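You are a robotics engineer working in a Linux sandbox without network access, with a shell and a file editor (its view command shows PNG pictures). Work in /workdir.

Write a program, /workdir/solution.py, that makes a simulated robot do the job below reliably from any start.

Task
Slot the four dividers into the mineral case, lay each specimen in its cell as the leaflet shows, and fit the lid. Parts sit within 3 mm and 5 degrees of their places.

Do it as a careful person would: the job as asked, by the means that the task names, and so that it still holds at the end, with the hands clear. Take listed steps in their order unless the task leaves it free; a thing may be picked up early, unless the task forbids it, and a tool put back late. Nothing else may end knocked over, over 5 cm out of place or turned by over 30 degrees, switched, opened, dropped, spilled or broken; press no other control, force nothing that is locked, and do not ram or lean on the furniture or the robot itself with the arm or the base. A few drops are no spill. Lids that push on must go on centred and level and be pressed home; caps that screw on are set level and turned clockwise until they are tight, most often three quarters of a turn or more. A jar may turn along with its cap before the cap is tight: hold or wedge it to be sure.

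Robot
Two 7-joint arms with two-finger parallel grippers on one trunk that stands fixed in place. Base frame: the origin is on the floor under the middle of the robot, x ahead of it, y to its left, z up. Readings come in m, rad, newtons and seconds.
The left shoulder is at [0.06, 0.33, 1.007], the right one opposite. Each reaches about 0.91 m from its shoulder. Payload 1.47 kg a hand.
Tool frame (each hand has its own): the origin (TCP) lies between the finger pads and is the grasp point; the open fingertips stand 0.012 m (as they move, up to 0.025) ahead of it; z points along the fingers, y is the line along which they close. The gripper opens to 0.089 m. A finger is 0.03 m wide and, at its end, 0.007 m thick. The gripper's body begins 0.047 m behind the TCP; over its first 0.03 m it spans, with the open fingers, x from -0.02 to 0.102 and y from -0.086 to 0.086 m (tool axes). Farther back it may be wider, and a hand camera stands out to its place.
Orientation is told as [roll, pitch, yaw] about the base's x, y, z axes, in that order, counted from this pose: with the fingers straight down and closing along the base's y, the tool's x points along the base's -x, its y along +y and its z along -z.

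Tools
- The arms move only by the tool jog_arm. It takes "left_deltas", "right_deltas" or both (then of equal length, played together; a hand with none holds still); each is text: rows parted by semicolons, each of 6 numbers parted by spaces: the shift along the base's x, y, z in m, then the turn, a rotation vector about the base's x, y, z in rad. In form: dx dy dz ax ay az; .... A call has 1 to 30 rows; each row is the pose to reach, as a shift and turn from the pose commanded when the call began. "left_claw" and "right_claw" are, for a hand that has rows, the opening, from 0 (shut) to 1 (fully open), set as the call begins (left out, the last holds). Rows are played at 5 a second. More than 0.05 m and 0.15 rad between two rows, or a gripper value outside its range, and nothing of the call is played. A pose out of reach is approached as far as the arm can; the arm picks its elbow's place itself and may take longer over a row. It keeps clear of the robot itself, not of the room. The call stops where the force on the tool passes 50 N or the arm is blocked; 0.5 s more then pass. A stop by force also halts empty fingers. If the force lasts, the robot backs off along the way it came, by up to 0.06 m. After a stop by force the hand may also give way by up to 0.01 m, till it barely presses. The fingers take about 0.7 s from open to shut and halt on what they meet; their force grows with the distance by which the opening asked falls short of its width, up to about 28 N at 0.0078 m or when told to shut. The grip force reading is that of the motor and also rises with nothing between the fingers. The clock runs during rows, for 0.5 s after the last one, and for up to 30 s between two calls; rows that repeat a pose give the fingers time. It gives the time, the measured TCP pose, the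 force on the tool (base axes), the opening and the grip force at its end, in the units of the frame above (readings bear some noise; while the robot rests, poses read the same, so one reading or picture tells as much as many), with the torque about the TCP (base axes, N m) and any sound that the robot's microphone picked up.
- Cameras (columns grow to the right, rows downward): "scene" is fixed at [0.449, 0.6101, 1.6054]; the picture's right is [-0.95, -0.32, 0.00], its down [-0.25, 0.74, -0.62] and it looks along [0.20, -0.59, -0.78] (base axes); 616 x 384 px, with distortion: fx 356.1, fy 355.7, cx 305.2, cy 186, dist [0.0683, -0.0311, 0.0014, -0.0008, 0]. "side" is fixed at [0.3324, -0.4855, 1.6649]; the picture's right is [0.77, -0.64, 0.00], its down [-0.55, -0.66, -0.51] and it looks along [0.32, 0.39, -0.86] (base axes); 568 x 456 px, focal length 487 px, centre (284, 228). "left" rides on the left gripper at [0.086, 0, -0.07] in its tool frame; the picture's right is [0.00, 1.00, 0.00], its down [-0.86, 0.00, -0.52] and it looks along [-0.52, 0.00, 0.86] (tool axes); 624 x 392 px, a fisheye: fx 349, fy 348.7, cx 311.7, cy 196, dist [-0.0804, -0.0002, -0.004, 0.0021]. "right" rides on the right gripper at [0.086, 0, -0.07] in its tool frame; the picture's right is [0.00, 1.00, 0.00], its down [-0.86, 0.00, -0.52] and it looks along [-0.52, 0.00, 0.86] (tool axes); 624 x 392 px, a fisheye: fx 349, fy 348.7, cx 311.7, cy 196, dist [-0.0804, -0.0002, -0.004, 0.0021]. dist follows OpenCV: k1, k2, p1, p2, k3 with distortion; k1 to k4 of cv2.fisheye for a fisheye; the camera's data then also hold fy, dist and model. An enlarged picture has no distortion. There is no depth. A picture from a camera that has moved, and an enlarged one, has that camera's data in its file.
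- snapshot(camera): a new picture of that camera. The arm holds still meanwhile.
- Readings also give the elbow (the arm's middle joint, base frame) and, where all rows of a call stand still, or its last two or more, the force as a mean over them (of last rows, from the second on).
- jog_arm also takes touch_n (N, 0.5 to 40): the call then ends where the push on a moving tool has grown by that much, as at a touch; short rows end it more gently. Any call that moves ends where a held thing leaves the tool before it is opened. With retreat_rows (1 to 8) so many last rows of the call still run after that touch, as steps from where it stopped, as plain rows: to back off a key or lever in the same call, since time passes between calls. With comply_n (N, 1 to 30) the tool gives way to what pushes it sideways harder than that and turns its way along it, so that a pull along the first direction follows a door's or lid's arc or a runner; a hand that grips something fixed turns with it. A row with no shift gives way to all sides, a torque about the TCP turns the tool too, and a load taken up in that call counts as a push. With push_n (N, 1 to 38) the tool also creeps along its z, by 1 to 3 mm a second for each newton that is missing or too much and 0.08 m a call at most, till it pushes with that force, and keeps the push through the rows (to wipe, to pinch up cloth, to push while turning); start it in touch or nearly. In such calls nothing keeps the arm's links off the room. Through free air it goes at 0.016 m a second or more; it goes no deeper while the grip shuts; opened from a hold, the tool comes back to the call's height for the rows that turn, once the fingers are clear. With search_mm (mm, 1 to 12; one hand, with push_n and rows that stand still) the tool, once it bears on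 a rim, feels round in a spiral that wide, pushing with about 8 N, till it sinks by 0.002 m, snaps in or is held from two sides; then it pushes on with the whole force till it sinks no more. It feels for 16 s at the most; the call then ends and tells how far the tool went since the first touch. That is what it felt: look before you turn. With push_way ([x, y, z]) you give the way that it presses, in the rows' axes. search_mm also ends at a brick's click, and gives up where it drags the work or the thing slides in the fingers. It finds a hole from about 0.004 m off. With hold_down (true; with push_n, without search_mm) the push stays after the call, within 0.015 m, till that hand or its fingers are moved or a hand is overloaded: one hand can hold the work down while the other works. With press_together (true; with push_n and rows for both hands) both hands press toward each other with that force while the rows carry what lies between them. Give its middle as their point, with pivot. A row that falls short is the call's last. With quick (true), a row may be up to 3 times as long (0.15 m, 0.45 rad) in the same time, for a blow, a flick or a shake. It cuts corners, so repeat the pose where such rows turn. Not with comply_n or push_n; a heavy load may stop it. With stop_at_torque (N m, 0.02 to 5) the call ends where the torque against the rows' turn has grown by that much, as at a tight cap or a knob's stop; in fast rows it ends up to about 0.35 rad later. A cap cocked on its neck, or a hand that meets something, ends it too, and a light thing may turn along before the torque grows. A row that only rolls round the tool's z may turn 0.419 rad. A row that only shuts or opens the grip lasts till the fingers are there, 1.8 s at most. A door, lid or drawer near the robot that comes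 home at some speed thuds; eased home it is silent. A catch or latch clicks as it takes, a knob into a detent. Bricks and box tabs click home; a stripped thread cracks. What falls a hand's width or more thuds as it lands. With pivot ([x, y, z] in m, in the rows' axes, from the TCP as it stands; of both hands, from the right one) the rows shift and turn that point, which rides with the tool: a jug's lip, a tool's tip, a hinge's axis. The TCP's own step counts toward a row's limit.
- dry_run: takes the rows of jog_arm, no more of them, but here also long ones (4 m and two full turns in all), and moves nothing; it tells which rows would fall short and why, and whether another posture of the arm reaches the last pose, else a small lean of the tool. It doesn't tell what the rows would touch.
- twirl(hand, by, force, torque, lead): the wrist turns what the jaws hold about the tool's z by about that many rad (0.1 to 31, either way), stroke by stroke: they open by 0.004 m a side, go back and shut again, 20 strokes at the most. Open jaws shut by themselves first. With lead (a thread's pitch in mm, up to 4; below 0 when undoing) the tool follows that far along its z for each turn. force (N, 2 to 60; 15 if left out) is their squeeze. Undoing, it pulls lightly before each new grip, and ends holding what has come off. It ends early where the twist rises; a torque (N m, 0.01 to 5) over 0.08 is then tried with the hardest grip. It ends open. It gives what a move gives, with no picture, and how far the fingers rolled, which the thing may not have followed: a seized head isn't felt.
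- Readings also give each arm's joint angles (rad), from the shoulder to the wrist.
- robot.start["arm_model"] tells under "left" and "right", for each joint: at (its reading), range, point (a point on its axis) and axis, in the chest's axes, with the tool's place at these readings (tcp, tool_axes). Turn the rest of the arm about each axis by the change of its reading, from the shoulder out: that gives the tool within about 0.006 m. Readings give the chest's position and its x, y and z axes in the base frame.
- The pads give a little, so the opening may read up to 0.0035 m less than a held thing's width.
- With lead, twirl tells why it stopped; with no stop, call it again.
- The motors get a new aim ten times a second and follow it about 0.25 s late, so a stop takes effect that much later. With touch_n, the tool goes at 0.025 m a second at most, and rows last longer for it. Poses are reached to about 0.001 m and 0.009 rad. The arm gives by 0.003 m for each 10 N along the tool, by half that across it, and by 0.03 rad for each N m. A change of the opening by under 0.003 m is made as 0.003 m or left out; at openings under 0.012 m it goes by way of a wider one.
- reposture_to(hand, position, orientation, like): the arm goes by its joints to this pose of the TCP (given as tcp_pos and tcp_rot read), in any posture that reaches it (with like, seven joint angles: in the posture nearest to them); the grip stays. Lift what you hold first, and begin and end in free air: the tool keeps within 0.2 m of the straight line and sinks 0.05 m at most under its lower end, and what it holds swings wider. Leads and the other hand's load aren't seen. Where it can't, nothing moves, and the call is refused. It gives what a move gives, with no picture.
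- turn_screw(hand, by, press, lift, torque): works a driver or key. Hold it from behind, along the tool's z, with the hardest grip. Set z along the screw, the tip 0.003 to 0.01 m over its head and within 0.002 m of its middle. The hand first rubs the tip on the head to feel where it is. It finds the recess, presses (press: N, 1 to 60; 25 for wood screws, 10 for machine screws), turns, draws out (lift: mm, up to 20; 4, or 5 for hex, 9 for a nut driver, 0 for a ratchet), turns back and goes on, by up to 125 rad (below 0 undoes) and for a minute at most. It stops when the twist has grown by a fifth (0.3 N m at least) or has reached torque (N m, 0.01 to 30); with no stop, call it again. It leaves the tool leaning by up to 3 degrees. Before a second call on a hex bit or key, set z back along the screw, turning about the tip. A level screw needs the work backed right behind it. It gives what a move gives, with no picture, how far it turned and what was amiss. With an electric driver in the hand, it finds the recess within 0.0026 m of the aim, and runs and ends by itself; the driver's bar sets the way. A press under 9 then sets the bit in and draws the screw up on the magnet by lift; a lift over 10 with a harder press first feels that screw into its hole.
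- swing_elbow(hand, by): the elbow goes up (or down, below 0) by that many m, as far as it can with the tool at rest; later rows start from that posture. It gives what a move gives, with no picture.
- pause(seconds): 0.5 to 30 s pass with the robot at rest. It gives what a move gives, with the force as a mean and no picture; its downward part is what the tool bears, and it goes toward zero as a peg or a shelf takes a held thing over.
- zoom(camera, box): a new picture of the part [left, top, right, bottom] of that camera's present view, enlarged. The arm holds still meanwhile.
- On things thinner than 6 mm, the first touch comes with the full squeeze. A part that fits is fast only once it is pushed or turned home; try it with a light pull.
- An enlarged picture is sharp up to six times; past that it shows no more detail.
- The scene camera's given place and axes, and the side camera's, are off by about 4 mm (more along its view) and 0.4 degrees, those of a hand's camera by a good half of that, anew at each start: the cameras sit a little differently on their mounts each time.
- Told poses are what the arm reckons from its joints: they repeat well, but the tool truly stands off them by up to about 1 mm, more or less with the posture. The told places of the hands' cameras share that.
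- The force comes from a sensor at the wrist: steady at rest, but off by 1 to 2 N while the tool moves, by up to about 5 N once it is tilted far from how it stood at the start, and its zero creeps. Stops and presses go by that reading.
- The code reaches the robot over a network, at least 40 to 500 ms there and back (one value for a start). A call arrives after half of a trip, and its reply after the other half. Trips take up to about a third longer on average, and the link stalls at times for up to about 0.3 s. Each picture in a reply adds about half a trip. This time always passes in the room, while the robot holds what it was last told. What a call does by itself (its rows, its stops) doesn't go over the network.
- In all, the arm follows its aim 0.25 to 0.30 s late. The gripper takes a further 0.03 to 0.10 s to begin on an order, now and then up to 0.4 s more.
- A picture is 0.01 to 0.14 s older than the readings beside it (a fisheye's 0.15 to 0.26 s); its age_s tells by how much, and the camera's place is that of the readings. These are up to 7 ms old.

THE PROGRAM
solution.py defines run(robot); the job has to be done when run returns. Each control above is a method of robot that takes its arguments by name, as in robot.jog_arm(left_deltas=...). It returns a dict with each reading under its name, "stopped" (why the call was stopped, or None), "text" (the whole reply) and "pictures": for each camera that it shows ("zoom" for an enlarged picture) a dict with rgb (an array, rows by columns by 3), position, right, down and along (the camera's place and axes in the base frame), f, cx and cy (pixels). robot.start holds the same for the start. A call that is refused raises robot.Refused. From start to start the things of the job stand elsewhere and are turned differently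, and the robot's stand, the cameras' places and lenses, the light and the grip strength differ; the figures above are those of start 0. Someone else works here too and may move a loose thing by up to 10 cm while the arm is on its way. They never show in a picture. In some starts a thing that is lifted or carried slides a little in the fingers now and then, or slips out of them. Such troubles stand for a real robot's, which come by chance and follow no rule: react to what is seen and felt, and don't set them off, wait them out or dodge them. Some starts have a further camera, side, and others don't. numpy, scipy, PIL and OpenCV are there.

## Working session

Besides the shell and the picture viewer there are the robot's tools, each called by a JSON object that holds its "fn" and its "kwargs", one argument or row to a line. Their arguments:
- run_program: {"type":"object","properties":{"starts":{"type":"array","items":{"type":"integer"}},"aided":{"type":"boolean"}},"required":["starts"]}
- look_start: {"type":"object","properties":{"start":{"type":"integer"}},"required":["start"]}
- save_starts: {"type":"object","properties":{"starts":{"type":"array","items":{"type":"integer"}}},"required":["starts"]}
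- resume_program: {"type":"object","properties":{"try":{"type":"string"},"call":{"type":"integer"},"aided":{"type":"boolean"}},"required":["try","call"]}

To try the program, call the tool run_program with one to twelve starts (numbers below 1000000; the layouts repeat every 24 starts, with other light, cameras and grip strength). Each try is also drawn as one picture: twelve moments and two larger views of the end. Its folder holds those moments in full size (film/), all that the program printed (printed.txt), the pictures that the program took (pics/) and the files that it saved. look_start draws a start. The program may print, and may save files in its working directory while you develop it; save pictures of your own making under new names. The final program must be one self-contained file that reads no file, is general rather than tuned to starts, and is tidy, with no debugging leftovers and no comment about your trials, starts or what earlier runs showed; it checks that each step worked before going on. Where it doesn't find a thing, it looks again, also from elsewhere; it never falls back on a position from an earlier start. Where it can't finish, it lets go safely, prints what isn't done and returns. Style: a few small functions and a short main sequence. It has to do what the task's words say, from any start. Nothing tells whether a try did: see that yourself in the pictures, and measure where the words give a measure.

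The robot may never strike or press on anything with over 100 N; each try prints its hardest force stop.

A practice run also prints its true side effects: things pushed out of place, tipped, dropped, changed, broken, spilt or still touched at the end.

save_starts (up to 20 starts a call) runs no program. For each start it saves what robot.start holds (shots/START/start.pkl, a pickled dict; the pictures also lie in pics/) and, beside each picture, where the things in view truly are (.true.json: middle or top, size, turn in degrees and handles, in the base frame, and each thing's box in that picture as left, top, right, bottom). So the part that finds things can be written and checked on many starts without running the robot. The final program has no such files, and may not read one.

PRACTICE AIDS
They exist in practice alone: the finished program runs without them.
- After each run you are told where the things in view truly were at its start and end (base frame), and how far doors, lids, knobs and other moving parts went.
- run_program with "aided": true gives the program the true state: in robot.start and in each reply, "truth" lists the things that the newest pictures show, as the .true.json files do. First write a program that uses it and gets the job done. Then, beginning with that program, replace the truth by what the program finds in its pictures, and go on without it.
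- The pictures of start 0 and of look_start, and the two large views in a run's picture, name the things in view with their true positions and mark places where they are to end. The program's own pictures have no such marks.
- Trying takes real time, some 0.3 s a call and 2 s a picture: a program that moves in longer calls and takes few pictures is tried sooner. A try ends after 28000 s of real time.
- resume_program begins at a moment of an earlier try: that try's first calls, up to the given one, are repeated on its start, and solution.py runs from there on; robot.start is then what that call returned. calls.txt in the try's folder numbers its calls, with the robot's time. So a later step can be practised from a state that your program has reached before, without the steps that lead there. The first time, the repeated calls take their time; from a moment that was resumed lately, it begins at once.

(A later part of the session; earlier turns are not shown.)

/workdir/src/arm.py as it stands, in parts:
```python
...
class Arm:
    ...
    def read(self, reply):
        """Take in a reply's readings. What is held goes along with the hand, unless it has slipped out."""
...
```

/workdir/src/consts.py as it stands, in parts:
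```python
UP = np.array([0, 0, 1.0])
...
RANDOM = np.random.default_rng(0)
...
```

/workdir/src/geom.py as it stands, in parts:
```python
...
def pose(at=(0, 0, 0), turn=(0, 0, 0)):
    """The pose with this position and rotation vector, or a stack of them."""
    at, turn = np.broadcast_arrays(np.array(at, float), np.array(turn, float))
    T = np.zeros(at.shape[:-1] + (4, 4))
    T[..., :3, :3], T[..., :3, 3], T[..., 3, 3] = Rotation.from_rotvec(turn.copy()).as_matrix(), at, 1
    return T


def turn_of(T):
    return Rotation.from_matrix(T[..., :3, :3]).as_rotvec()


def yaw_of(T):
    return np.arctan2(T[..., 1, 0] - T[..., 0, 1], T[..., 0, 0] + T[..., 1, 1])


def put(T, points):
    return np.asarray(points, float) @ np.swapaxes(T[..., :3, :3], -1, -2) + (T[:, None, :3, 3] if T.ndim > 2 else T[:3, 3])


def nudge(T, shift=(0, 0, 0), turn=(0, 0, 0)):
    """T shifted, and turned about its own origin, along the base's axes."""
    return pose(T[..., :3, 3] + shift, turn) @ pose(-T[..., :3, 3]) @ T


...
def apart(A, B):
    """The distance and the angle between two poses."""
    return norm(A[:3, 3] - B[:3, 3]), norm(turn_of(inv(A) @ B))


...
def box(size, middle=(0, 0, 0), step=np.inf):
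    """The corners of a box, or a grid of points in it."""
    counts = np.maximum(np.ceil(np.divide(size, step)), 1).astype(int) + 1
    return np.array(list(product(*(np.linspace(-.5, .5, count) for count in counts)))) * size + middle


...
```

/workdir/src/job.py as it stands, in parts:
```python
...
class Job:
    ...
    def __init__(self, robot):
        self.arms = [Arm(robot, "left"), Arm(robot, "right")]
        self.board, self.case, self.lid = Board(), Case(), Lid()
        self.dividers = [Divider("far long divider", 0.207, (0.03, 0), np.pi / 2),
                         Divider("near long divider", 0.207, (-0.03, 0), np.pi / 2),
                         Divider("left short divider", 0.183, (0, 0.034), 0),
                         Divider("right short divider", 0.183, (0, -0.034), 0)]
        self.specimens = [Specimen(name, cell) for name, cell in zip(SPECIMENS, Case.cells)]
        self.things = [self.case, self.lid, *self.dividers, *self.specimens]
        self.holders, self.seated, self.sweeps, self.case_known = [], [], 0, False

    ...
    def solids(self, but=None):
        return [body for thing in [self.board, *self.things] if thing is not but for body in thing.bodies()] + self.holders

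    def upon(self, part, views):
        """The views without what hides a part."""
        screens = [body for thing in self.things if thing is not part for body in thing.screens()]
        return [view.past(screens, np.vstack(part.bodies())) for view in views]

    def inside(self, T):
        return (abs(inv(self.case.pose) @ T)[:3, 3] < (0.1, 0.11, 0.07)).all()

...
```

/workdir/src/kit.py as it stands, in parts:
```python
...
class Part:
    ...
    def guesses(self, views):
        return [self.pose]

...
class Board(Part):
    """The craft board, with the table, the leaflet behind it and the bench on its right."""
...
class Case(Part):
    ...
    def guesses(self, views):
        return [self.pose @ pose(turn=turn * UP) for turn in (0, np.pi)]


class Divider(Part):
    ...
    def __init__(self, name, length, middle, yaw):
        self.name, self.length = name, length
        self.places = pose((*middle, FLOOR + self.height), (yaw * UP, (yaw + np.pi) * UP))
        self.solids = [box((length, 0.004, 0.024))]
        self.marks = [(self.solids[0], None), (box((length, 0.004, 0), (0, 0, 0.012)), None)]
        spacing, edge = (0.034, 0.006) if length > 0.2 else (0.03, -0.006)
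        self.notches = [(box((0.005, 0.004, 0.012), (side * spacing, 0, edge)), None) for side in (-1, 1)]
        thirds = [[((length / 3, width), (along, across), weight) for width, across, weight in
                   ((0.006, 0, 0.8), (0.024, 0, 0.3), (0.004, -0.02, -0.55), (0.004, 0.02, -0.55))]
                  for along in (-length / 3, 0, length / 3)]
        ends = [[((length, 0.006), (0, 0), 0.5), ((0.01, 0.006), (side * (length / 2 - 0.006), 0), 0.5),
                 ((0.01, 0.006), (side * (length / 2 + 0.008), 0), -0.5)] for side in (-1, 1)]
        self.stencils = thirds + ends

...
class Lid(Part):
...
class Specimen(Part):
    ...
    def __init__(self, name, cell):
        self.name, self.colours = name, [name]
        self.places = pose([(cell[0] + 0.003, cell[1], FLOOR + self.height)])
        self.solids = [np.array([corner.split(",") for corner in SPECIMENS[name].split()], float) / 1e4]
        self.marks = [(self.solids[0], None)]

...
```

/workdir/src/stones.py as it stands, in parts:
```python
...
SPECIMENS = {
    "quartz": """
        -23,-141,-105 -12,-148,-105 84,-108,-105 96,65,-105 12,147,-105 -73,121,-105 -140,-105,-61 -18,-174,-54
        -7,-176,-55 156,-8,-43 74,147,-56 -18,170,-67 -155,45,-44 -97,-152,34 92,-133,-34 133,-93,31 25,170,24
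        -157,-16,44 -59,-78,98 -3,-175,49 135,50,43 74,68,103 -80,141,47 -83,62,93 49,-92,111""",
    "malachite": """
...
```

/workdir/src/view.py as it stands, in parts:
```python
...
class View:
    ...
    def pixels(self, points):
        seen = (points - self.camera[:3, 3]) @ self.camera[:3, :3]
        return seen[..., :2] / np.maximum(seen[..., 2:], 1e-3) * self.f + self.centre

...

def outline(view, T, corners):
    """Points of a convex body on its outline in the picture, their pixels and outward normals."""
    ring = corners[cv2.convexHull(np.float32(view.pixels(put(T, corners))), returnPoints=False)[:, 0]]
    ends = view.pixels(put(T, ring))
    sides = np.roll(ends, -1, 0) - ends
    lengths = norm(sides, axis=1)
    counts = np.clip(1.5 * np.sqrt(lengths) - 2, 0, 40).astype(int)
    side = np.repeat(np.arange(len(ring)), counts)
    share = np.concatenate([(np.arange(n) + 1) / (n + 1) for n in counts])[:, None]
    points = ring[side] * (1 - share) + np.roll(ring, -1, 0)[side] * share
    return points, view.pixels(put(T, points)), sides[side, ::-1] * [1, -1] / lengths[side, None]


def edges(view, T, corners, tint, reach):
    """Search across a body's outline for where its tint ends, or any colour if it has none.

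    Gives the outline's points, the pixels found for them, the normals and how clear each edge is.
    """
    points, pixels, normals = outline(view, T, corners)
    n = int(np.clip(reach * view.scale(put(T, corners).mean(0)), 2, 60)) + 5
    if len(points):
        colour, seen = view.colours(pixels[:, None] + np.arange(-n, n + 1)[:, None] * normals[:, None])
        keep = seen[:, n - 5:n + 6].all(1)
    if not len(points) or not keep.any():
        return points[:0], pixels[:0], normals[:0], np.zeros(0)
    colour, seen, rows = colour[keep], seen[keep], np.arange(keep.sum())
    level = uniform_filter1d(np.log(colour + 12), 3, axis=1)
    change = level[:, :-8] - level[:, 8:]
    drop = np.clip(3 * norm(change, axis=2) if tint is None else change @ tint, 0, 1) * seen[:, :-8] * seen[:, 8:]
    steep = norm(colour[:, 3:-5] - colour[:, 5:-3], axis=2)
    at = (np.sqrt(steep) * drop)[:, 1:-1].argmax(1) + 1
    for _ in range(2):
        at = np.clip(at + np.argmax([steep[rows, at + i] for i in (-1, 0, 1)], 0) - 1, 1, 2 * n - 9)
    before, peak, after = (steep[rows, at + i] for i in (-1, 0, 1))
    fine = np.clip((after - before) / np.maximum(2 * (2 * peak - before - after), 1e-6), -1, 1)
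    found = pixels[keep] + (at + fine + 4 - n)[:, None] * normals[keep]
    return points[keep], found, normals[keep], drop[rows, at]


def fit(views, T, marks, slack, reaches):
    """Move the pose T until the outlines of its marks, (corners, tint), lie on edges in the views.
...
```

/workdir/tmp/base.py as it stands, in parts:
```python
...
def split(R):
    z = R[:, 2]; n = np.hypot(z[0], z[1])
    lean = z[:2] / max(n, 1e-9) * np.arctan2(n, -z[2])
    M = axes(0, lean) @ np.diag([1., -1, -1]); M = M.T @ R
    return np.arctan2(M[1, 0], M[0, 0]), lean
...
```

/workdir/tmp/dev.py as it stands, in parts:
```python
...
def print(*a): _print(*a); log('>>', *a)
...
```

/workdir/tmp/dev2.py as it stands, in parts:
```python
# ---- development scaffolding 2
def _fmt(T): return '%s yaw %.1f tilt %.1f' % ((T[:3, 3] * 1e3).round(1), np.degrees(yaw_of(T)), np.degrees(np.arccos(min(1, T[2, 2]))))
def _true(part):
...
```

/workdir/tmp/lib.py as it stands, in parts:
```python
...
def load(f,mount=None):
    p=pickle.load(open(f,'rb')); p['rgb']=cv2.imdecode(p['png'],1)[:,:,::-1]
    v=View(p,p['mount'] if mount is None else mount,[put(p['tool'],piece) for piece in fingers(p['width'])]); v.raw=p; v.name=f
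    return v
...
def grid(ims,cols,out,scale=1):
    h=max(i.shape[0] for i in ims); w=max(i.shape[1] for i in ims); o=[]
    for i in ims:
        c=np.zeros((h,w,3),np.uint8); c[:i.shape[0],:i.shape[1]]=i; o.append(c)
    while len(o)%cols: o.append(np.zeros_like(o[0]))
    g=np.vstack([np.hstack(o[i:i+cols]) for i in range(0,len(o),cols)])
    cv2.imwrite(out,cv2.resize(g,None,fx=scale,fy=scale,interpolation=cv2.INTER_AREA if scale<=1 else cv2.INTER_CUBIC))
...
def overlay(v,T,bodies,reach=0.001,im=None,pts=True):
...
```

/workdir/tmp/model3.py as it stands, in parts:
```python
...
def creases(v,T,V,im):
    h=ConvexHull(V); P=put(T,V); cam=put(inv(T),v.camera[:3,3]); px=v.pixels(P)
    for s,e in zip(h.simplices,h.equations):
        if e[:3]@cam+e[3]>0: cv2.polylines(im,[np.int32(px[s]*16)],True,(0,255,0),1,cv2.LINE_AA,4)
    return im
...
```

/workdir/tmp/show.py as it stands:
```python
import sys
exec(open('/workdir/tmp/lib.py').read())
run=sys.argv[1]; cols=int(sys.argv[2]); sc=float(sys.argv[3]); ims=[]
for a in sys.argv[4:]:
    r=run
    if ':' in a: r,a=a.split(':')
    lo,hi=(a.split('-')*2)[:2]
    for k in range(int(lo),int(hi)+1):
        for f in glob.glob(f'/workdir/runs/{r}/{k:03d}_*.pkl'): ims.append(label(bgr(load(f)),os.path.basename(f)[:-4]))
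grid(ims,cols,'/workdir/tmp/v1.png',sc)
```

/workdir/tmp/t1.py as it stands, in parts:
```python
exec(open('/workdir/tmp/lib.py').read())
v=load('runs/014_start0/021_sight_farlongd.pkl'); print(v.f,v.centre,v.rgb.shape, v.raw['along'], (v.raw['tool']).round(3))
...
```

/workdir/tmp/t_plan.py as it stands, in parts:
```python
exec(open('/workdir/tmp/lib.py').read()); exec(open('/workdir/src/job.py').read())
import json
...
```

View /workdir/tmp/v1.png

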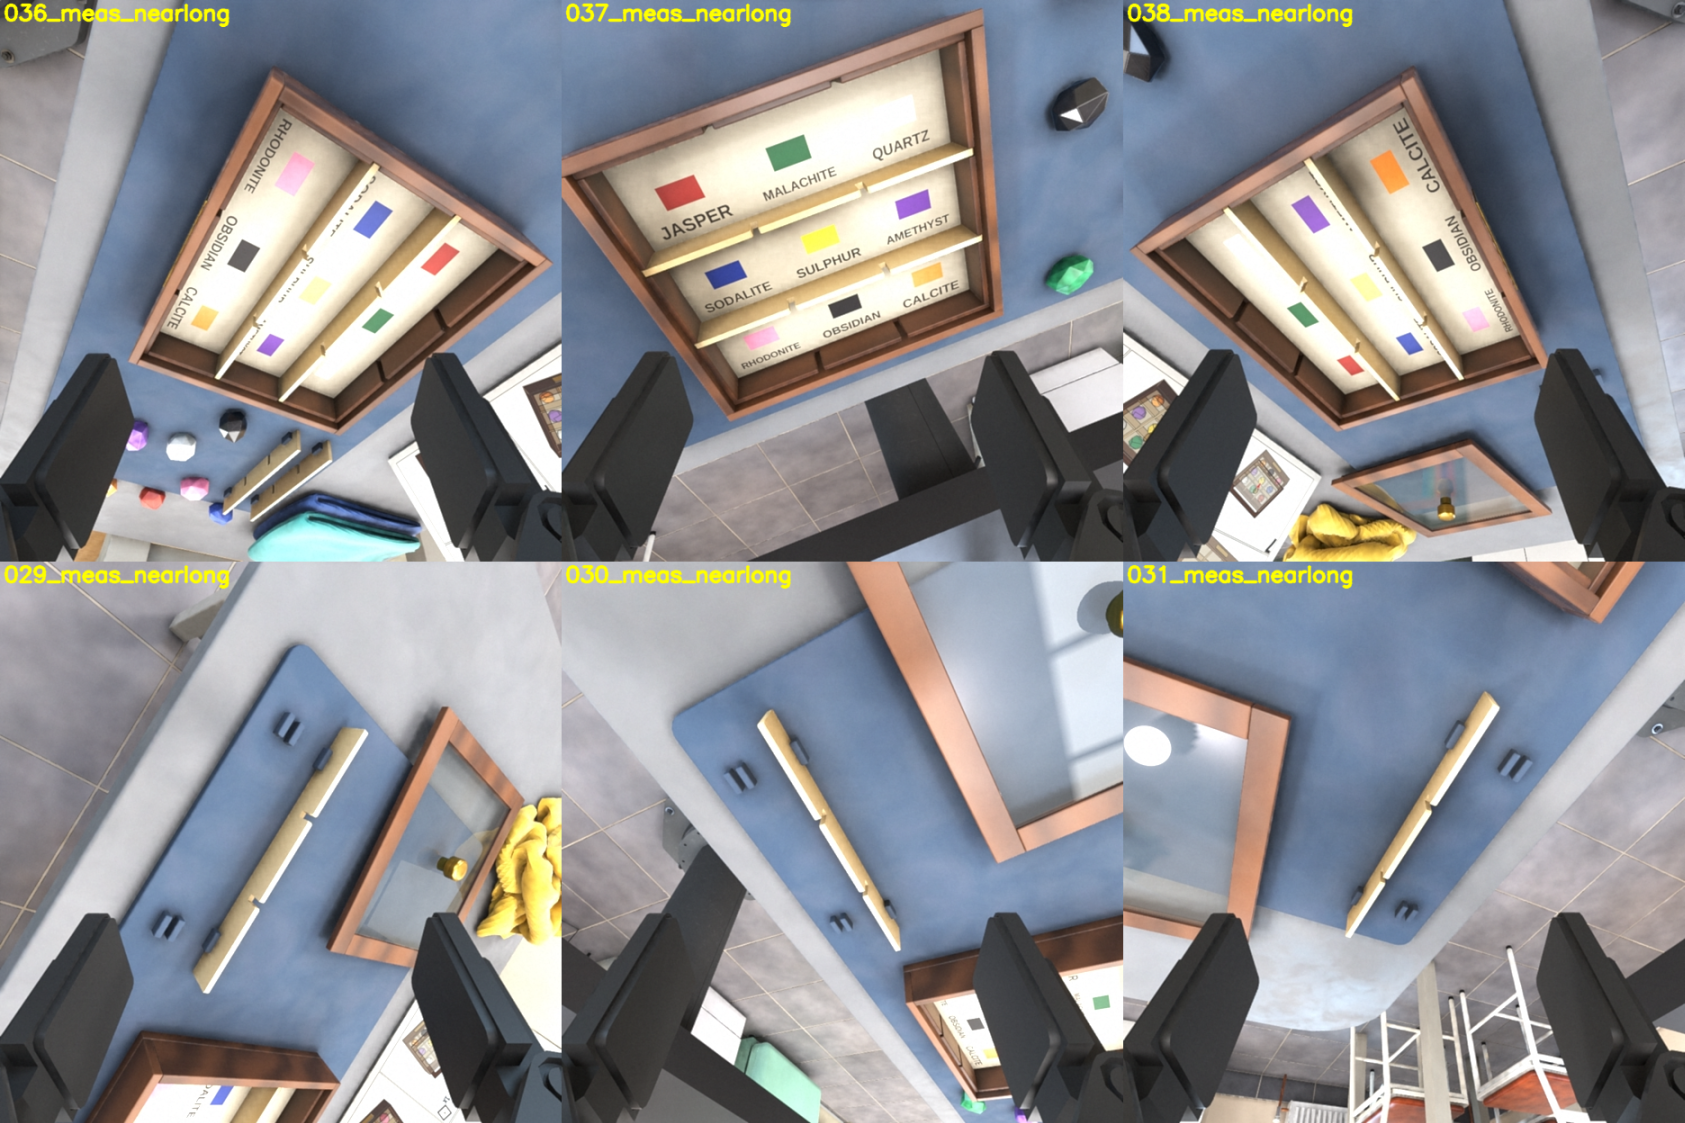

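```bash
cd /workdir && sed -n 50,100p runs/015_start2/log.txt | grep '^   c.* t' | cut -c1-190 | sed 's/err.* q / q /'; grep -c reposture runs/015_start0/calls.txt; grep -A3 '0.42 .*0.65' runs/015_start0/log.txt | grep '^   c.* t' | sed 's/err.* q / q /' | cut -c1-150 | head -70
```

```text
   c41 t143 l 24 [0.5676 0.3906 0.9042] [ 0.66  0.13 -0.26]  q [ 0.6  0.2 -0.8  2.   0.6  0.9  0.1]   
   c43 t150 l 29 [0.5762 0.2618 0.9065] [-0.94  0.01  0.14]  q [ 0.8  0.3 -0.6  1.9  0.   1.  -0.8]   
   c45 t157 l 29 [0.4762 0.3447 0.9022] [-2.42  0.23 -0.37]  q [ 0.7 -0.3 -0.9  2.5  0.3  0.7 -2.8]   
   c47 t166 l 19 [0.5493 0.3303 0.8279] [-1.57  0.   -0.13]  q [ 0.7  0.4 -0.7  2.1  0.5  0.8 -2. ]   
   c48 look 20 take_farlongd
   c49 t168 l 2 [0.5506 0.3295 0.8182] [-1.57  0.   -0.13]  q [ 0.6  0.4 -0.7  2.1  0.5  0.8 -2. ]   
   c50 t172 l 15 [0.5506 0.3242 0.7785] [-1.57  0.   -0.13]  q [ 0.6  0.5 -0.7  2.1  0.7  0.7 -2.1] {'touch_n': 3.0}  
   c51 t174 l 2 [0.5506 0.3243 0.7784] [-1.57  0.   -0.13]  q [ 0.6  0.5 -0.7  2.1  0.7  0.7 -2.1]   
   c52 t180 l 24 [0.7053 0.0584 0.8332] [-1.57  0.   -0.13]  q [ 0.6  1.  -0.5  1.   0.6  1.2 -1.4]   
   c55 t187 r 26 [ 0.5466 -0.0789  1.0082] [-2.11  0.39  0.12]  q [-1.1 -0.6  1.4  2.1  0.8  0.9  2.1]   
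   c57 t189 l 2 [0.7056 0.0587 0.8203] [-1.57  0.   -0.12]  q [ 0.6  1.  -0.5  1.   0.6  1.2 -1.4]   
   c58 t194 l 32 [0.7056 0.0587 0.7828] [-1.57  0.   -0.12]  q [ 0.6  1.1 -0.5  1.   0.6  1.2 -1.5] {'touch_n': 2.0} SHORT 
   c59 t198 l 21 [0.7056 0.0587 0.7778] [-1.57  0.   -0.12]  q [ 0.6  1.1 -0.5  1.   0.6  1.1 -1.5] {'touch_n': 6.0} SHORT ["s
   c60 t199 l 2 [0.7056 0.0588 0.7857] [-1.57 -0.   -0.13]  q [ 0.6  1.1 -0.5  1.   0.6  1.1 -1.5]   
   c61 t202 l 10 [0.7057 0.0652 0.8354] [-1.57 -0.   -0.13]  q [ 0.6  1.  -0.5  1.   0.6  1.2 -1.5]   
   c62 t208 r 25 [ 0.42 -0.65  1.06] [-0.7  0.   0. ]  q [-1.1  0.   0.4  1.8 -0.   1.4 -0. ]   
   c63 t213 l 20 [0.6343 0.0766 0.9114] [-2.65  0.19 -0.3 ]  q [ 0.7  0.4 -0.4  1.8  0.5  0.8 -2.6]   
   c66 t222 l 33 [0.7042 0.0024 0.9206] [-0.75  0.25  0.13]  q [ 0.9  1.  -0.8  0.9  0.5  1.2 -0.4]   
   c68 t228 l 28 [0.7302 0.118  0.915 ] [ 0.83  0.06 -0.17]  q [ 0.7  1.  -0.9  1.   0.9  1.4  0.8]   
   c72 t237 l 30 [0.508  0.2957 0.8962] [2.27 0.32 0.46]  q [ 1.8  1.1 -1.7  2.4  0.9  0.8  1.9]   
5
   c2 t11 r 51 [ 0.42 -0.65  1.06] [-0.7  0.   0. ]  q [ 0.3  0.  -1.   1.8  0.   1.4 -0. ]   
   c5 t24 l 48 [0.6397 0.069  1.0068] [0.   0.42 0.  ]  q [ 0.7  0.3 -0.2  1.7 -0.2  0.8  0.6]   
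   c7 t27 l 10 [0.6397 0.259  1.0068] [0.   0.42 0.  ]  q [ 0.4  0.1 -0.3  2.  -0.   0.7  0.2]   
   c11 t34 l 17 [0.42 0.65 1.06] [0.7 0.  0. ]  q [-0.1  0.  -0.7  1.8  0.   1.4 -0. ]   
   c12 t38 r 18 [ 0.6399 -0.4612  1.0057] [-0.    0.42  0.  ]  q [ 0.5  0.2 -0.7  1.9  0.3  0.7 -0.5]   
   c14 t41 r 11 [ 0.6399 -0.2612  1.0057] [0.   0.42 0.  ]  q [ 0.7  0.1 -0.6  2.   0.   0.7  0.1]   
   c29 t101 r 52 [ 0.42 -0.65  1.06] [-0.7  0.   0. ]  q [-0.3  0.  -0.4  1.8  0.   1.4 -0. ]   
   c31 t112 l 47 [ 0.6401 -0.0001  0.9046] [-2.68 -0.06 -0.1 ]  q [ 0.5  0.8 -0.   1.1  0.1  1.3 -2.2]   
   c33 t118 l 24 [ 0.6643 -0.0313  0.904 ] [-1.28  0.16 -0.07]  q [ 0.7  0.8 -0.3  1.2  0.2  1.  -0.8]   
   c63 t198 r 25 [ 0.42 -0.65  1.06] [-0.7  0.   0. ]  q [-0.3  0.  -0.4  1.8  0.   1.4 -0. ]   
   c64 t203 l 21 [0.6387 0.0182 0.9147] [-2.8   0.14 -0.18]  q [ 0.7  0.6 -0.2  1.5  0.3  0.9 -2.5]   
   c67 t211 l 34 [ 0.6978 -0.0386  0.9231] [-0.7   0.29  0.08]  q [ 0.9  1.  -0.7  0.9  0.4  1.2 -0.3]   
   c97 t296 r 25 [ 0.42 -0.65  1.06] [-0.7  0.   0. ]  q [-0.3  0.  -0.4  1.8  0.   1.4 -0. ]   
   c98 t300 l 16 [0.6705 0.0649 0.9158] [ 0.86  0.05 -0.15]  q [ 0.7  0.7 -0.4  1.3  0.4  1.1  1. ]   
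   c100 t306 l 27 [ 0.6498 -0.0549  0.9177] [-0.63  0.23  0.2 ]  q [ 0.8  0.9 -0.3  0.9 -0.1  1.3  0. ]   
   c108 t327 l 50 [0.42 0.65 1.06] [0.7 0.  0. ]  q [-0.4  0.  -0.3  1.8  0.   1.4 -0. ]   
   c110 t338 r 49 [ 0.739  -0.287   0.8988] [2.48 0.24 0.4 ]  q [-0.2  0.6  0.2  1.5  0.4  0.9 -2.7]   
   c113 t347 r 39 [ 0.8021 -0.1853  0.9015] [ 0.41  0.37 -0.36]  q [ 0.6  1.  -0.6  0.9  0.1  1.  -0.1]   
   c131 t396 l 26 [0.42 0.65 1.06] [0.7 0.  0. ]  q [-0.3  0.  -0.4  1.8  0.   1.4 -0. ]   
   c132 t398 r 4 [0.6717 0.0394 0.8368] [-0.    0.17 -0.  ]  q [ 0.9  1.  -0.5  1.1  0.4  1.   0.4]   
   c143 t426 r 31 [ 0.42 -0.65  1.06] [-0.7  0.   0. ]  q [ 0.9 -0.2 -1.6  1.8 -0.2  1.4  0.1]   
   c145 t433 l 17 [0.6714 0.1048 0.9144] [ 1.44  0.08 -0.12]  q [-0.   0.6  0.5  1.4 -0.2  1.1  1.9]   
   c147 t440 l 28 [0.7006 0.0191 0.9269] [-0.43  0.13 -0.01]  q [ 0.2  0.9  0.7  0.9 -0.6  1.3  0.3]   
   c155 t461 l 48 [0.42 0.65 1.06] [0.7 0.  0. ]  q [-1.4  0.   0.7  1.8 -0.   1.4 -0. ]   
   c157 t472 r 49 [ 0.6991 -0.2801  0.9006] [2.55 0.22 0.31]  q [-0.1  0.5  0.2  1.6  0.3  0.8 -2.8]   
   c160 t481 r 37 [ 0.7771 -0.1906  0.9024] [ 0.49  0.26 -0.33]  q [ 0.5  1.  -0.5  0.9  0.   1.1 -0.2]   
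   c181 t542 l 24 [0.42 0.65 1.06] [0.7 0.  0. ]  q [-1.5  0.   0.7  1.8 -0.   1.4 -0. ]   
   c183 t550 r 32 [ 0.5953 -0.0476  0.9186] [-2.01  0.35 -0.19]  q [ 1.5  0.7 -1.2  1.8  0.4  0.9  2.3]   
   c186 t558 r 36 [ 0.7244 -0.0804  0.9111] [-0.05 -0.01  0.33]  q [ 0.4  0.9 -0.4  0.9  0.6  1.3  0.1]   
   c280 t838 r 23 [ 0.42 -0.65  1.06] [-0.7  0.   0. ]  q [ 1.1 -0.6 -1.4  1.7 -0.6  1.5  0.4]   
   c283 t852 l 47 [ 0.5472 -0.1624  0.8267] [-2.61  0.09 -0.  ]  q [ 0.3  1.1  0.9  1.1 -0.9  1.3 -1.4]   
   c284 look 99 take_jasper
   c304 t903 l 29 [0.42 0.65 1.06] [0.7 0.  0. ]  q [-0.3  0.  -0.4  1.8  0.   1.4 -0. ]   
   c306 t913 r 43 [ 0.6968 -0.354   0.8495] [2.21 0.09 0.22]  q [-0.4  0.7  0.3  1.5  0.   0.9 -2.3]   
   c309 t921 r 32 [ 0.7114 -0.3313  0.8504] [ 0.26  0.14 -0.11]  q [ 0.2  0.6 -0.2  1.5 -0.   0.8 -0.2]   
   c496 t1490 r 23 [ 0.42 -0.65  1.06] [-0.7  0.   0. ]  q [-0.   0.  -0.7  1.8  0.   1.4 -0. ]   
   c498 t1501 l 45 [ 0.552  -0.1623  0.826 ] [-2.54 -0.   -0.01]  q [ 0.6  1.   0.3  1.  -0.3  1.2 -1.6]   
   c499 look 176 take_obsidian
   c524 t1563 l 24 [0.42 0.65 1.06] [0.7 0.  0. ]  q [-0.1  0.  -0.6  1.8  0.   1.4 -0. ]   
   c525 t1568 r 25 [ 0.6598 -0.4447  0.9977] [0.48 0.54 0.  ]  q [ 0.2  0.1 -0.4  2.   0.3  0.5 -0.9]   
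   c527 t1571 r 11 [ 0.6598 -0.2447  0.9977] [0.48 0.54 0.  ]  q [ 0.5  0.1 -0.3  2.  -0.1  0.5 -0.2]   
   c552 t1633 r 11 [ 0.42 -0.65  1.06] [-0.7  0.   0. ]  q [ 1.1 -0.6 -1.4  1.7 -0.6  1.6  0.4]   
   c554 t1639 l 12 [0.5698 0.4757 1.0024] [0.48 0.42 0.  ]  q [ 0.1 -0.1 -0.4  2.2  0.1  0.7  0.1]   
   c556 t1642 l 11 [0.5698 0.2757 1.0024] [0.48 0.42 0.  ]  q [ 0.2 -0.1 -0.1  2.2 -0.1  0.6  0.7]   
   c560 t1652 l 23 [0.42 0.65 1.06] [0.7 0.  0. ]  q [-0.1  0.  -0.7  1.8  0.   1.4 -0. ]   
   c562 t1662 r 43 [ 0.4699 -0.1234  0.8521] [2.25 0.05 0.17]  q [ 0.2  0.1  0.2  2.3  0.2  0.6 -2. ]   
   c564 t1667 r 25 [ 0.4873 -0.1203  0.8511] [0.62 0.06 0.1 ]  q [ 0.3  0.1  0.2  2.3  0.1  0.6 -0.2]   
   c580 t1708 r 16 [ 0.42 -0.65  1.06] [-0.7  0.   0. ]  q [-0.6  0.  -0.2  1.8  0.   1.4 -0. ]   
   c581 t1712 l 18 [0.6397 0.459  1.0068] [-0.    0.42  0.  ]  q [ 0.1  0.1 -0.4  1.9  0.2  0.7 -0.4]   
   c583 t1715 l 11 [0.6397 0.259  1.0068] [0.   0.42 0.  ]  q [ 0.4  0.1 -0.2  2.  -0.1  0.7  0.2]   
   c587 t1725 l 25 [0.42 0.65 1.06] [0.7 0.  0. ]  q [ 0.   0.  -0.8  1.8  0.   1.4 -0. ]   
   c589 t1735 r 44 [ 0.4778 -0.2274  0.8504] [2.33 0.02 0.18]  q [-0.   0.   0.2  2.4  0.3  0.7 -2.4]   
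   c591 t1741 r 25 [ 0.4949 -0.2229  0.851 ] [0.66 0.04 0.11]  q [ 0.   0.1  0.2  2.3  0.1  0.7 -0.6]   
   c596 t1757 r 21 [ 0.42 -0.65  1.06] [-0.7  0.   0. ]  q [-0.2  0.  -0.5  1.8  0.   1.4 -0. ]   
   c598 t1765 l 33 [0.4879 0.2114 0.8523] [-1.56 -0.   -0.09]  q [ 0.6  0.1 -0.4  2.3  0.2  0.7 -1.4]   
   c601 t1775 l 44 [0.5127 0.2001 0.8487] [ 1.2  -0.21  0.3 ]  q [ 1.   0.5 -0.7  1.9  0.1  1.2  1.4]   
   c605 t1787 l 26 [0.42 0.65 1.06] [0.7 0.  0. ]  q [ 1.2 -1.  -1.2  1.7 -0.9  1.8  0.7]   
```

```bash
cd /workdir && python3 tmp/show.py 015_start0 4 0.7 160-163 166-169 179-182
```

```text
(no output)
```

View /workdir/tmp/v1.png

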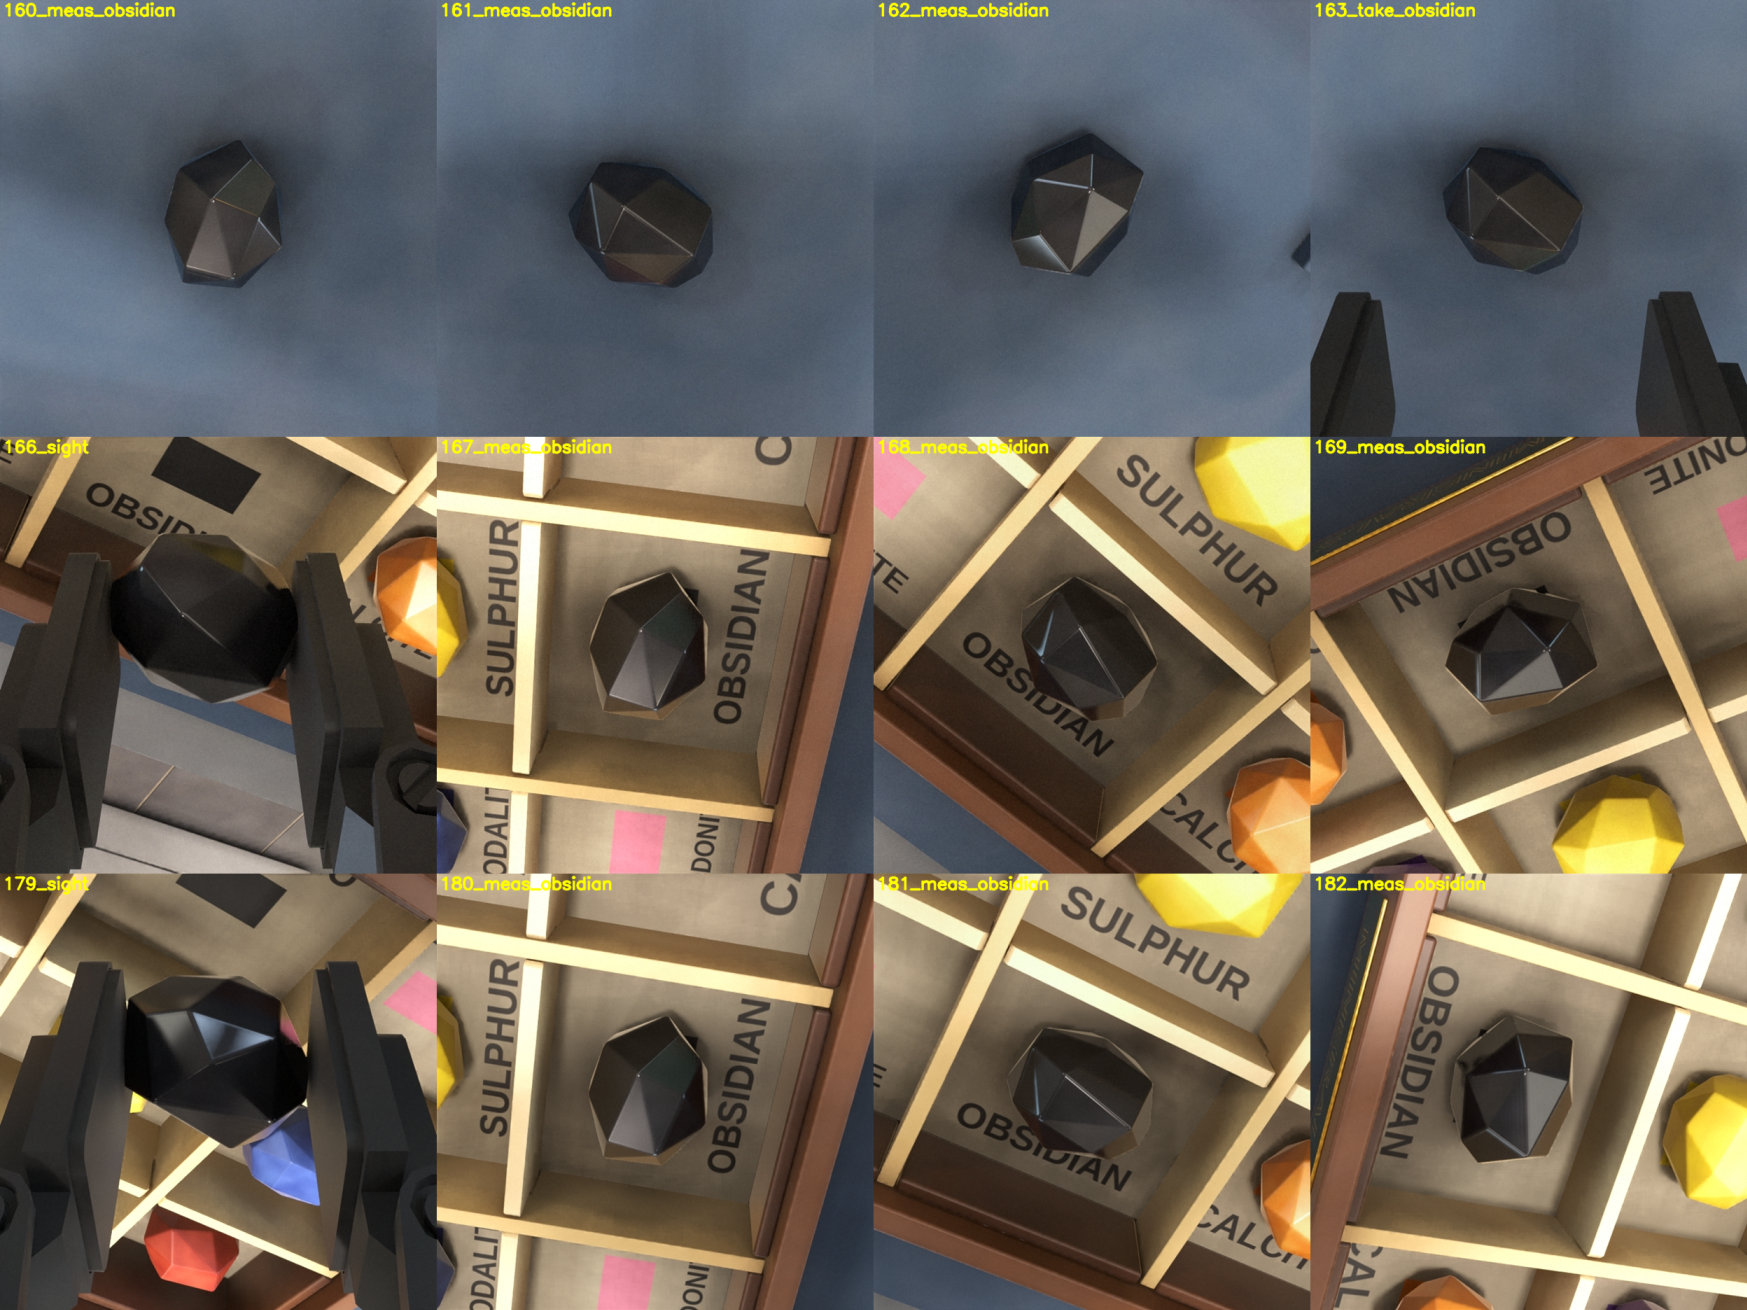

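```bash
cd /workdir && cat > tmp/bench.py <<'E'
exec(open('/workdir/tmp/lib.py').read()); exec(open('/workdir/src/job.py').read())
import re
class FakeJob(Job):
    def __init__(self):
        self.board, self.case, self.lid = Board(), Case(), Lid()
        self.dividers = [Divider("far long divider", 0.207, (0.03, 0), np.pi / 2), Divider("near long divider", 0.207, (-0.03, 0), np.pi / 2),
                         Divider("left short divider", 0.183, (0, 0.034), 0), Divider("right short divider", 0.183, (0, -0.034), 0)]
        self.specimens = [Specimen(name, cell) for name, cell in zip(SPECIMENS, Case.cells)]
        self.things = [self.case, self.lid, *self.dividers, *self.specimens]
def restore(f):
    st=pickle.load(open(f,'rb')); j=FakeJob()
    for t in j.things+[j.board]: t.pose=st[t.name]
    j.holders=st['holders']; j.seated=[t for t in j.things if t.name in st['seated']]; j.st=st
    return j
def truths(t,part):
    t=t.get('things',[]) if isinstance(t,dict) else (t or [])
    key='mineral' if part.name=='case' else part.name.split(' ',1)[-1]
    return [x for x in t if key in x['name']]
def cases(run,kind):
    """(job, part, views, truth) for every measure of that kind in a run"""
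    files=sorted(glob.glob(f'/workdir/runs/{run}/*.pkl'),key=lambda f:int(os.path.basename(f).split('_')[0]))
    states=sorted(glob.glob(f'/workdir/runs/{run}/state_*.pk')); i=0
    while i<len(files):
        n,_,tag=os.path.basename(files[i])[:-4].partition('_')
        if not tag.startswith('meas_'): i+=1; continue
        group=files[i:i+3]; i+=3
        st=[s for s in states if int(s[-7:-3])>=int(n)+2]
        if not st: break
        end=int(st[0][-7:-3]); i+=end-int(n)-2
        j=restore(st[0]); part=[t for t in j.things if t.name.replace(' ','')[:8]==tag[5:]][0]
        if not isinstance(part,kind): continue
        views=[load(f) for f in group]
        c=truths(views[-1].raw['truth'],part)
        tr=min(c,key=lambda x:norm(np.array(x['centre'])-part.pose[:3,3])) if c else None
        yield j,part,views,tr,int(n)
def fmt(T): return '%s yaw %.1f tilt %.1f' % ((T[:3, 3] * 1e3).round(1), np.degrees(yaw_of(T)), np.degrees(np.arccos(min(1, T[2, 2]))))
E
cat > tmp/b1.py <<'E'
exec(open('/workdir/tmp/bench.py').read())
for run in sys.argv[1:]:
  for j,part,views,tr,n in cases(run,Specimen):
    if tr is None or norm(np.array(tr['centre'])-part.pose[:3,3])>0.02: continue
    truth=pose(tr['centre'],np.radians(tr['yaw']+90)*UP)
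    part.pose=pose(np.array(tr['centre'])+RANDOM.normal(size=3)*0.002)
    v=j.upon(part,views); t0=time.time()
    fits=[fit(v,T,part.marks,part.slack,part.reaches) for T in part.guesses(v)[1:]+[truth]]
    good=[s for T,s in fits[:-1] if apart(T,truth)[1]<0.12]; bad=[s for T,s in fits if apart(T,truth)[1]>=0.12]
    T,s=fits[-1]
    print(n,part.name[:6],'in' if j.inside(truth) else '  ','true %.2f'%s,'found %.2f'%max(good+[0]),'false %.2f'%max(bad+[0]),((T-truth)[:3,3]*1e3).round(1),np.degrees(turn_of(T@inv(truth))).round(1),tr.get('tilt'),'%.1fs'%(time.time()-t0))
E
python3 tmp/b1.py 015_start0
```

```text
68 quartz    true 1.00 found 1.00 false 0.00 [ 0.1  0.1 -0.3] [ 0.2 -0.  -0.4] 0 0.7s
75 quartz in true 0.99 found 0.99 false 0.47 [0.4 0.  0.1] [-0.  -0.1 -0.1] 0 0.7s
80 malach    true 0.90 found 0.90 false 0.00 [ 0.2 -0.3  0.2] [-0.2  0.3 -0.7] 0 1.0s
87 malach in true 0.89 found 0.89 false 0.00 [ 0.2 -0.5 -0.3] [ 0.7 -0.3 -1. ] 0 1.0s
92 jasper    true 1.00 found 1.00 false 0.00 [ 0.1 -0.7 -0.2] [-0.2  0.2  0.2] 0 0.7s
96 jasper    true 1.00 found 1.00 false 0.00 [-0.5  0.7  0.1] [ 0.1 -0.3  0.3] 0 0.7s
103 jasper in true 0.83 found 0.82 false 0.52 [-0.   0.1  0.1] [ 0.1 -0.9 -0.5] 0 0.7s
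108 amethy    true 0.95 found 0.95 false 0.00 [ 0.8  0.5 -0.1] [-0.5 -0.4  0.4] 0 0.5s
112 amethy    true 0.96 found 0.96 false 0.00 [ 0.1 -0.3 -0.1] [ 0.1  0.2 -0.6] 0 0.5s
119 amethy in true 0.91 found 0.92 false 0.00 [ 0.5 -0.3  0.2] [ 0.3  0.4 -0.3] 0 0.5s
124 sulphu    true 1.00 found 1.00 false 0.00 [-0.1  0.5  0.2] [ 0.4 -0.1 -0.5] 0 0.6s
131 sulphu in true 0.99 found 0.99 false 0.54 [ 0.2  0.5 -0. ] [-0.1  0.2 -0.3] 0 0.5s
136 sodali    true 0.96 found 0.96 false 0.00 [ 0.  -0.8 -0.5] [ 0.2 -0.6 -0.1] 0 0.5s
143 sodali in true 0.95 found 0.95 false 0.50 [-0.5 -0.3 -0.6] [-1.1 -0.4 -1. ] 0 1.0s
148 calcit    true 0.93 found 0.93 false 0.43 [-0.2  0.6 -0.1] [-0.3 -0.8  0.2] 0 0.5s
155 calcit in true 0.89 found 0.90 false 0.48 [ 0.3 -0.3  0. ] [ 0.1 -0.3  0.2] 0 0.5s
160 obsidi    true 0.78 found 0.79 false 0.00 [ 0.2 -0.2  0.1] [0.9 0.4 0.2] 0 0.5s
167 obsidi in true 0.72 found 0.72 false 0.49 [ 0.2 -0.7 -0.2] [ 1.5 -1.3  0.7] 0 0.6s
173 obsidi    true 0.81 found 0.81 false 0.53 [-0.1  0.5 -0.2] [0.6 0.8 0.2] 0 0.5s
180 obsidi in true 0.62 found 0.00 false 0.45 [0.5 0.  0.1] [ 0.6 -0.9  0.4] 0 0.5s
```

```bash
cd /workdir && cp -r src old/src2 && python3 - <<'E'
s=open('src/view.py').read()
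a=s.index('def outline('); b=s.index('def edges(')
s=s[:a]+'''def creases(corners, eye):
    """Both ends of the sharp edges that a convex body shows to the eye within its outline."""
    hull = ConvexHull(corners)
    front, normals, beside = hull.equations @ np.r_[eye, 1] > 0, hull.equations[:, :3], hull.neighbors
    sharp = (normals[:, None] * normals[beside]).sum(2) < 0.93
    face, corner = np.nonzero(sharp & front[:, None] & front[beside] & (beside > np.arange(len(front))[:, None]))
    return corners[hull.simplices[face[:, None], (corner[:, None] + (1, 2)) % 3]]


def outline(view, T, corners, creased):
    """Points along a convex body's outline in the picture, and its creases if asked: with pixels and normals."""
    ring = corners[cv2.convexHull(np.float32(view.pixels(put(T, corners))), returnPoints=False)[:, 0]]
    lines = np.stack([ring, np.roll(ring, -1, 0)], 1)
    if creased:
        lines = np.r_[lines, creases(corners, put(inv(T), view.camera[:3, 3]))]
    sides = np.diff(view.pixels(put(T, lines)), axis=1)[:, 0]
    lengths = norm(sides, axis=1)
    counts = np.clip(1.5 * np.sqrt(lengths) - 2, 0, 40).astype(int)
    side = np.repeat(np.arange(len(lines)), counts)
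    share = np.concatenate([(np.arange(n) + 1) / (n + 1) for n in counts])[:, None]
    points = lines[side, 0] * (1 - share) + lines[side, 1] * share
    return points, view.pixels(put(T, points)), sides[side, ::-1] * [1, -1] / lengths[side, None]


'''+s[b:]
s=s.replace("outline(view, T, corners)\n","outline(view, T, corners, tint is None)\n")
open('src/view.py','w').write(s)
s=open('src/kit.py').read()
s=s.replace("[(self.solids[0], None), (box((length, 0.004, 0), (0, 0, 0.012)), None)]","[(self.solids[0], None)]")
open('src/kit.py','w').write(s)
E
python3 tmp/b1.py 015_start0
cat > tmp/b2.py <<'E'
exec(open('/workdir/tmp/bench.py').read())
for run in sys.argv[1:]:
  for j,part,views,tr,n in cases(run,Divider):
    truth=pose(tr['centre'],np.radians(tr['yaw']+180)*UP)
    if tr.get('tilt'): print('tilt',tr); continue
    part.pose=nudge(truth,RANDOM.normal(size=3)*(0.002,0.002,0))
    v=j.upon(part,views); t0=time.time()
    fits=[fit(v,T,part.marks,part.slack,part.reaches) for T in part.guesses(v)+[truth]]
    ok=lambda T: apart(T,truth)[0]<0.002 and abs(T[2,2])>0.99
    good=[s for T,s in fits[:-1] if ok(T)]; bad=[s for T,s in fits if not ok(T)]
    T,s=fits[-1]
    print(run,n,part.name[:6],'in' if j.inside(truth) else '  ','true %.2f'%s,'first %.2f'%fits[0][1],ok(fits[0][0]),'found %.2f'%max(good+[0]),len(good),'false %.2f'%max(bad+[0]),((T-truth)[:3,3]*1e3).round(1),np.degrees(turn_of(T@inv(truth))).round(1),'%.1fs'%(time.time()-t0))
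E
python3 tmp/b2.py 015_start0 015_start2
```

```text
68 quartz    true 0.58 found 0.58 false 0.00 [ 0.1  0.1 -0.3] [ 0.3  0.  -0.3] 0 0.8s
75 quartz in true 0.73 found 0.73 false 0.31 [0.4 0.  0. ] [ 0.3  0.5 -0.1] 0 0.8s
80 malach    true 0.77 found 0.78 false 0.00 [ 0.2 -0.3  0.2] [-0.3 -0.1 -0.6] 0 1.1s
87 malach in true 0.77 found 0.77 false 0.00 [ 0.2 -0.5 -0.4] [ 0.2 -0.  -0.9] 0 1.1s
92 jasper    true 0.75 found 0.75 false 0.00 [ 0.1 -0.7 -0.1] [-0.1  0.4  0.1] 0 0.8s
96 jasper    true 0.80 found 0.80 false 0.00 [-0.5  0.7  0.1] [-0.6 -0.6  0. ] 0 0.8s
103 jasper in true 0.74 found 0.74 false 0.37 [-0.1  0.1  0.3] [-0.3 -0.3 -0.9] 0 0.8s
108 amethy    true 0.69 found 0.69 false 0.00 [ 0.8  0.5 -0.1] [-0.1 -0.2  0.3] 0 0.7s
112 amethy    true 0.69 found 0.69 false 0.00 [ 0.1 -0.2 -0. ] [-0.  -0.4 -0.7] 0 0.6s
119 amethy in true 0.73 found 0.74 false 0.00 [ 0.5 -0.3  0.3] [ 0.2 -1.1 -0.1] 0 0.7s
124 sulphu    true 0.78 found 0.78 false 0.00 [-0.2  0.6  0.3] [ 0.1  0.2 -0.5] 0 0.7s
131 sulphu in true 0.81 found 0.81 false 0.29 [0.2 0.5 0. ] [-0.1  0.  -0.3] 0 0.6s
136 sodali    true 0.75 found 0.75 false 0.00 [ 0.  -0.8 -0.5] [ 0.5 -0.3 -0.2] 0 0.7s
143 sodali in true 0.84 found 0.85 false 0.31 [-0.5 -0.4 -0.6] [-0.6 -0.7 -1. ] 0 1.1s
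148 calcit    true 0.75 found 0.76 false 0.22 [-0.2  0.7 -0.1] [-0.2 -0.3  0.1] 0 0.6s
155 calcit in true 0.73 found 0.73 false 0.29 [ 0.3 -0.4  0.2] [ 0.1 -0.   0.3] 0 0.7s
160 obsidi    true 0.76 found 0.76 false 0.00 [ 0.2 -0.2  0.3] [0.7 0.4 0.3] 0 0.7s
167 obsidi in true 0.71 found 0.71 false 0.35 [-0.  -0.6  0.3] [ 0.7 -0.3  0.2] 0 0.7s
173 obsidi    true 0.75 found 0.75 false 0.32 [-0.1  0.3  0.1] [0.6 0.5 0.2] 0 0.7s
180 obsidi in true 0.66 found 0.00 false 0.35 [ 0.5 -0.1  0.2] [0.7 0.7 0.4] 0 0.7s
015_start0 17 far lo    true 0.90 first 0.90 True found 0.90 4 false 0.69 [0.7 1.  0.2] [ 0.   0.1 -0.1] 0.4s
015_start0 24 far lo in true 0.87 first 0.87 True found 0.87 3 false 0.52 [ 0.2 -0.4  0.5] [-0.1 -0.  -0.1] 0.4s
015_start0 29 near l    true 0.90 first 0.63 False found 0.90 3 false 0.68 [0.4 1.  0.3] [-0.   0.3 -0.1] 0.3s
015_start0 36 near l in true 0.87 first 0.65 False found 0.00 0 false 0.65 [ 0.7 -0.8  0. ] [-0.  -0.1 -0.3] 0.3s
015_start0 41 left s    true 0.89 first 0.40 False found 0.89 1 false 0.61 [0.6 0.2 0.4] [-0.   0.2 -0. ] 0.3s
015_start0 51 left s in true 0.87 first 0.87 True found 0.87 2 false 0.86 [-0.2  0.9  0.2] [-0.1 -0.1 -0.3] 0.3s
015_start0 56 right     true 0.89 first 0.89 True found 0.90 3 false 0.65 [ 0.3 -0.7  0.6] [-0.   0.3 -0.2] 0.3s
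015_start0 63 right  in true 0.94 first 0.94 False found 0.00 0 false 0.94 [-0.4 -0.5  0.5] [ 0.  -0.1 -0. ] 0.3s
015_start2 17 far lo    true 0.81 first 0.81 True found 0.81 3 false 0.67 [-0.4  0.4 -0.3] [-0.2  0.4  0.3] 0.4s
015_start2 24 far lo in true 0.80 first 0.79 True found 0.79 2 false 0.65 [-0.6 -0.   0.8] [-0.2 -0.2  0.1] 0.3s
015_start2 29 near l    true 0.60 first 0.61 False found 0.00 0 false 0.65 [ 0.1 -0.9  2.5] [-0.1  0.4  0.2] 0.4s
015_start2 36 near l in true 0.71 first 0.71 False found 0.00 0 false 0.71 [-1.6  3.6 -1.4] [-0.1  0.1  0.2] 0.4s
```

```bash
cd /workdir && cat > tmp/b3.py <<'E'
exec(open('/workdir/tmp/bench.py').read())
ims=[]
for j,part,views,tr,n in cases('015_start2',Divider):
    if n not in (29,36): continue
    truth=pose(tr['centre'],np.radians(tr['yaw']+180)*UP)
    v=j.upon(part,views)
    for r in (part.reaches[1:],part.reaches[2:],part.reaches[3:]):
        T,s=fit(v,truth,part.marks,part.slack,r); print(n,r,s,((T-truth)[:3,3]*1e3).round(1))
    for x in v:
        im=overlay(x,truth,part.marks,0.0015); c=x.pixels(truth[:3,3]).astype(int)
        ims.append(im[max(0,c[1]-180):c[1]+180,max(0,c[0]-180):c[0]+180])
grid(ims,3,'tmp/v1.png',1.7)
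E
python3 tmp/b3.py
```

```text
29 (0.006, 0.003, 0.0015, 0.001) 0.5992366412213741 [ 0.2 -0.9  2.5]
29 (0.003, 0.0015, 0.001) 0.6145038167938931 [ 0.2 -0.4  2.6]
29 (0.0015, 0.001) 0.5687022900763359 [-0.3  0.1  0.7]
36 (0.006, 0.003, 0.0015, 0.001) 0.0 [0. 0. 0.]
36 (0.003, 0.0015, 0.001) 0.0 [0. 0. 0.]
36 (0.0015, 0.001) 0.0 [0. 0. 0.]
```

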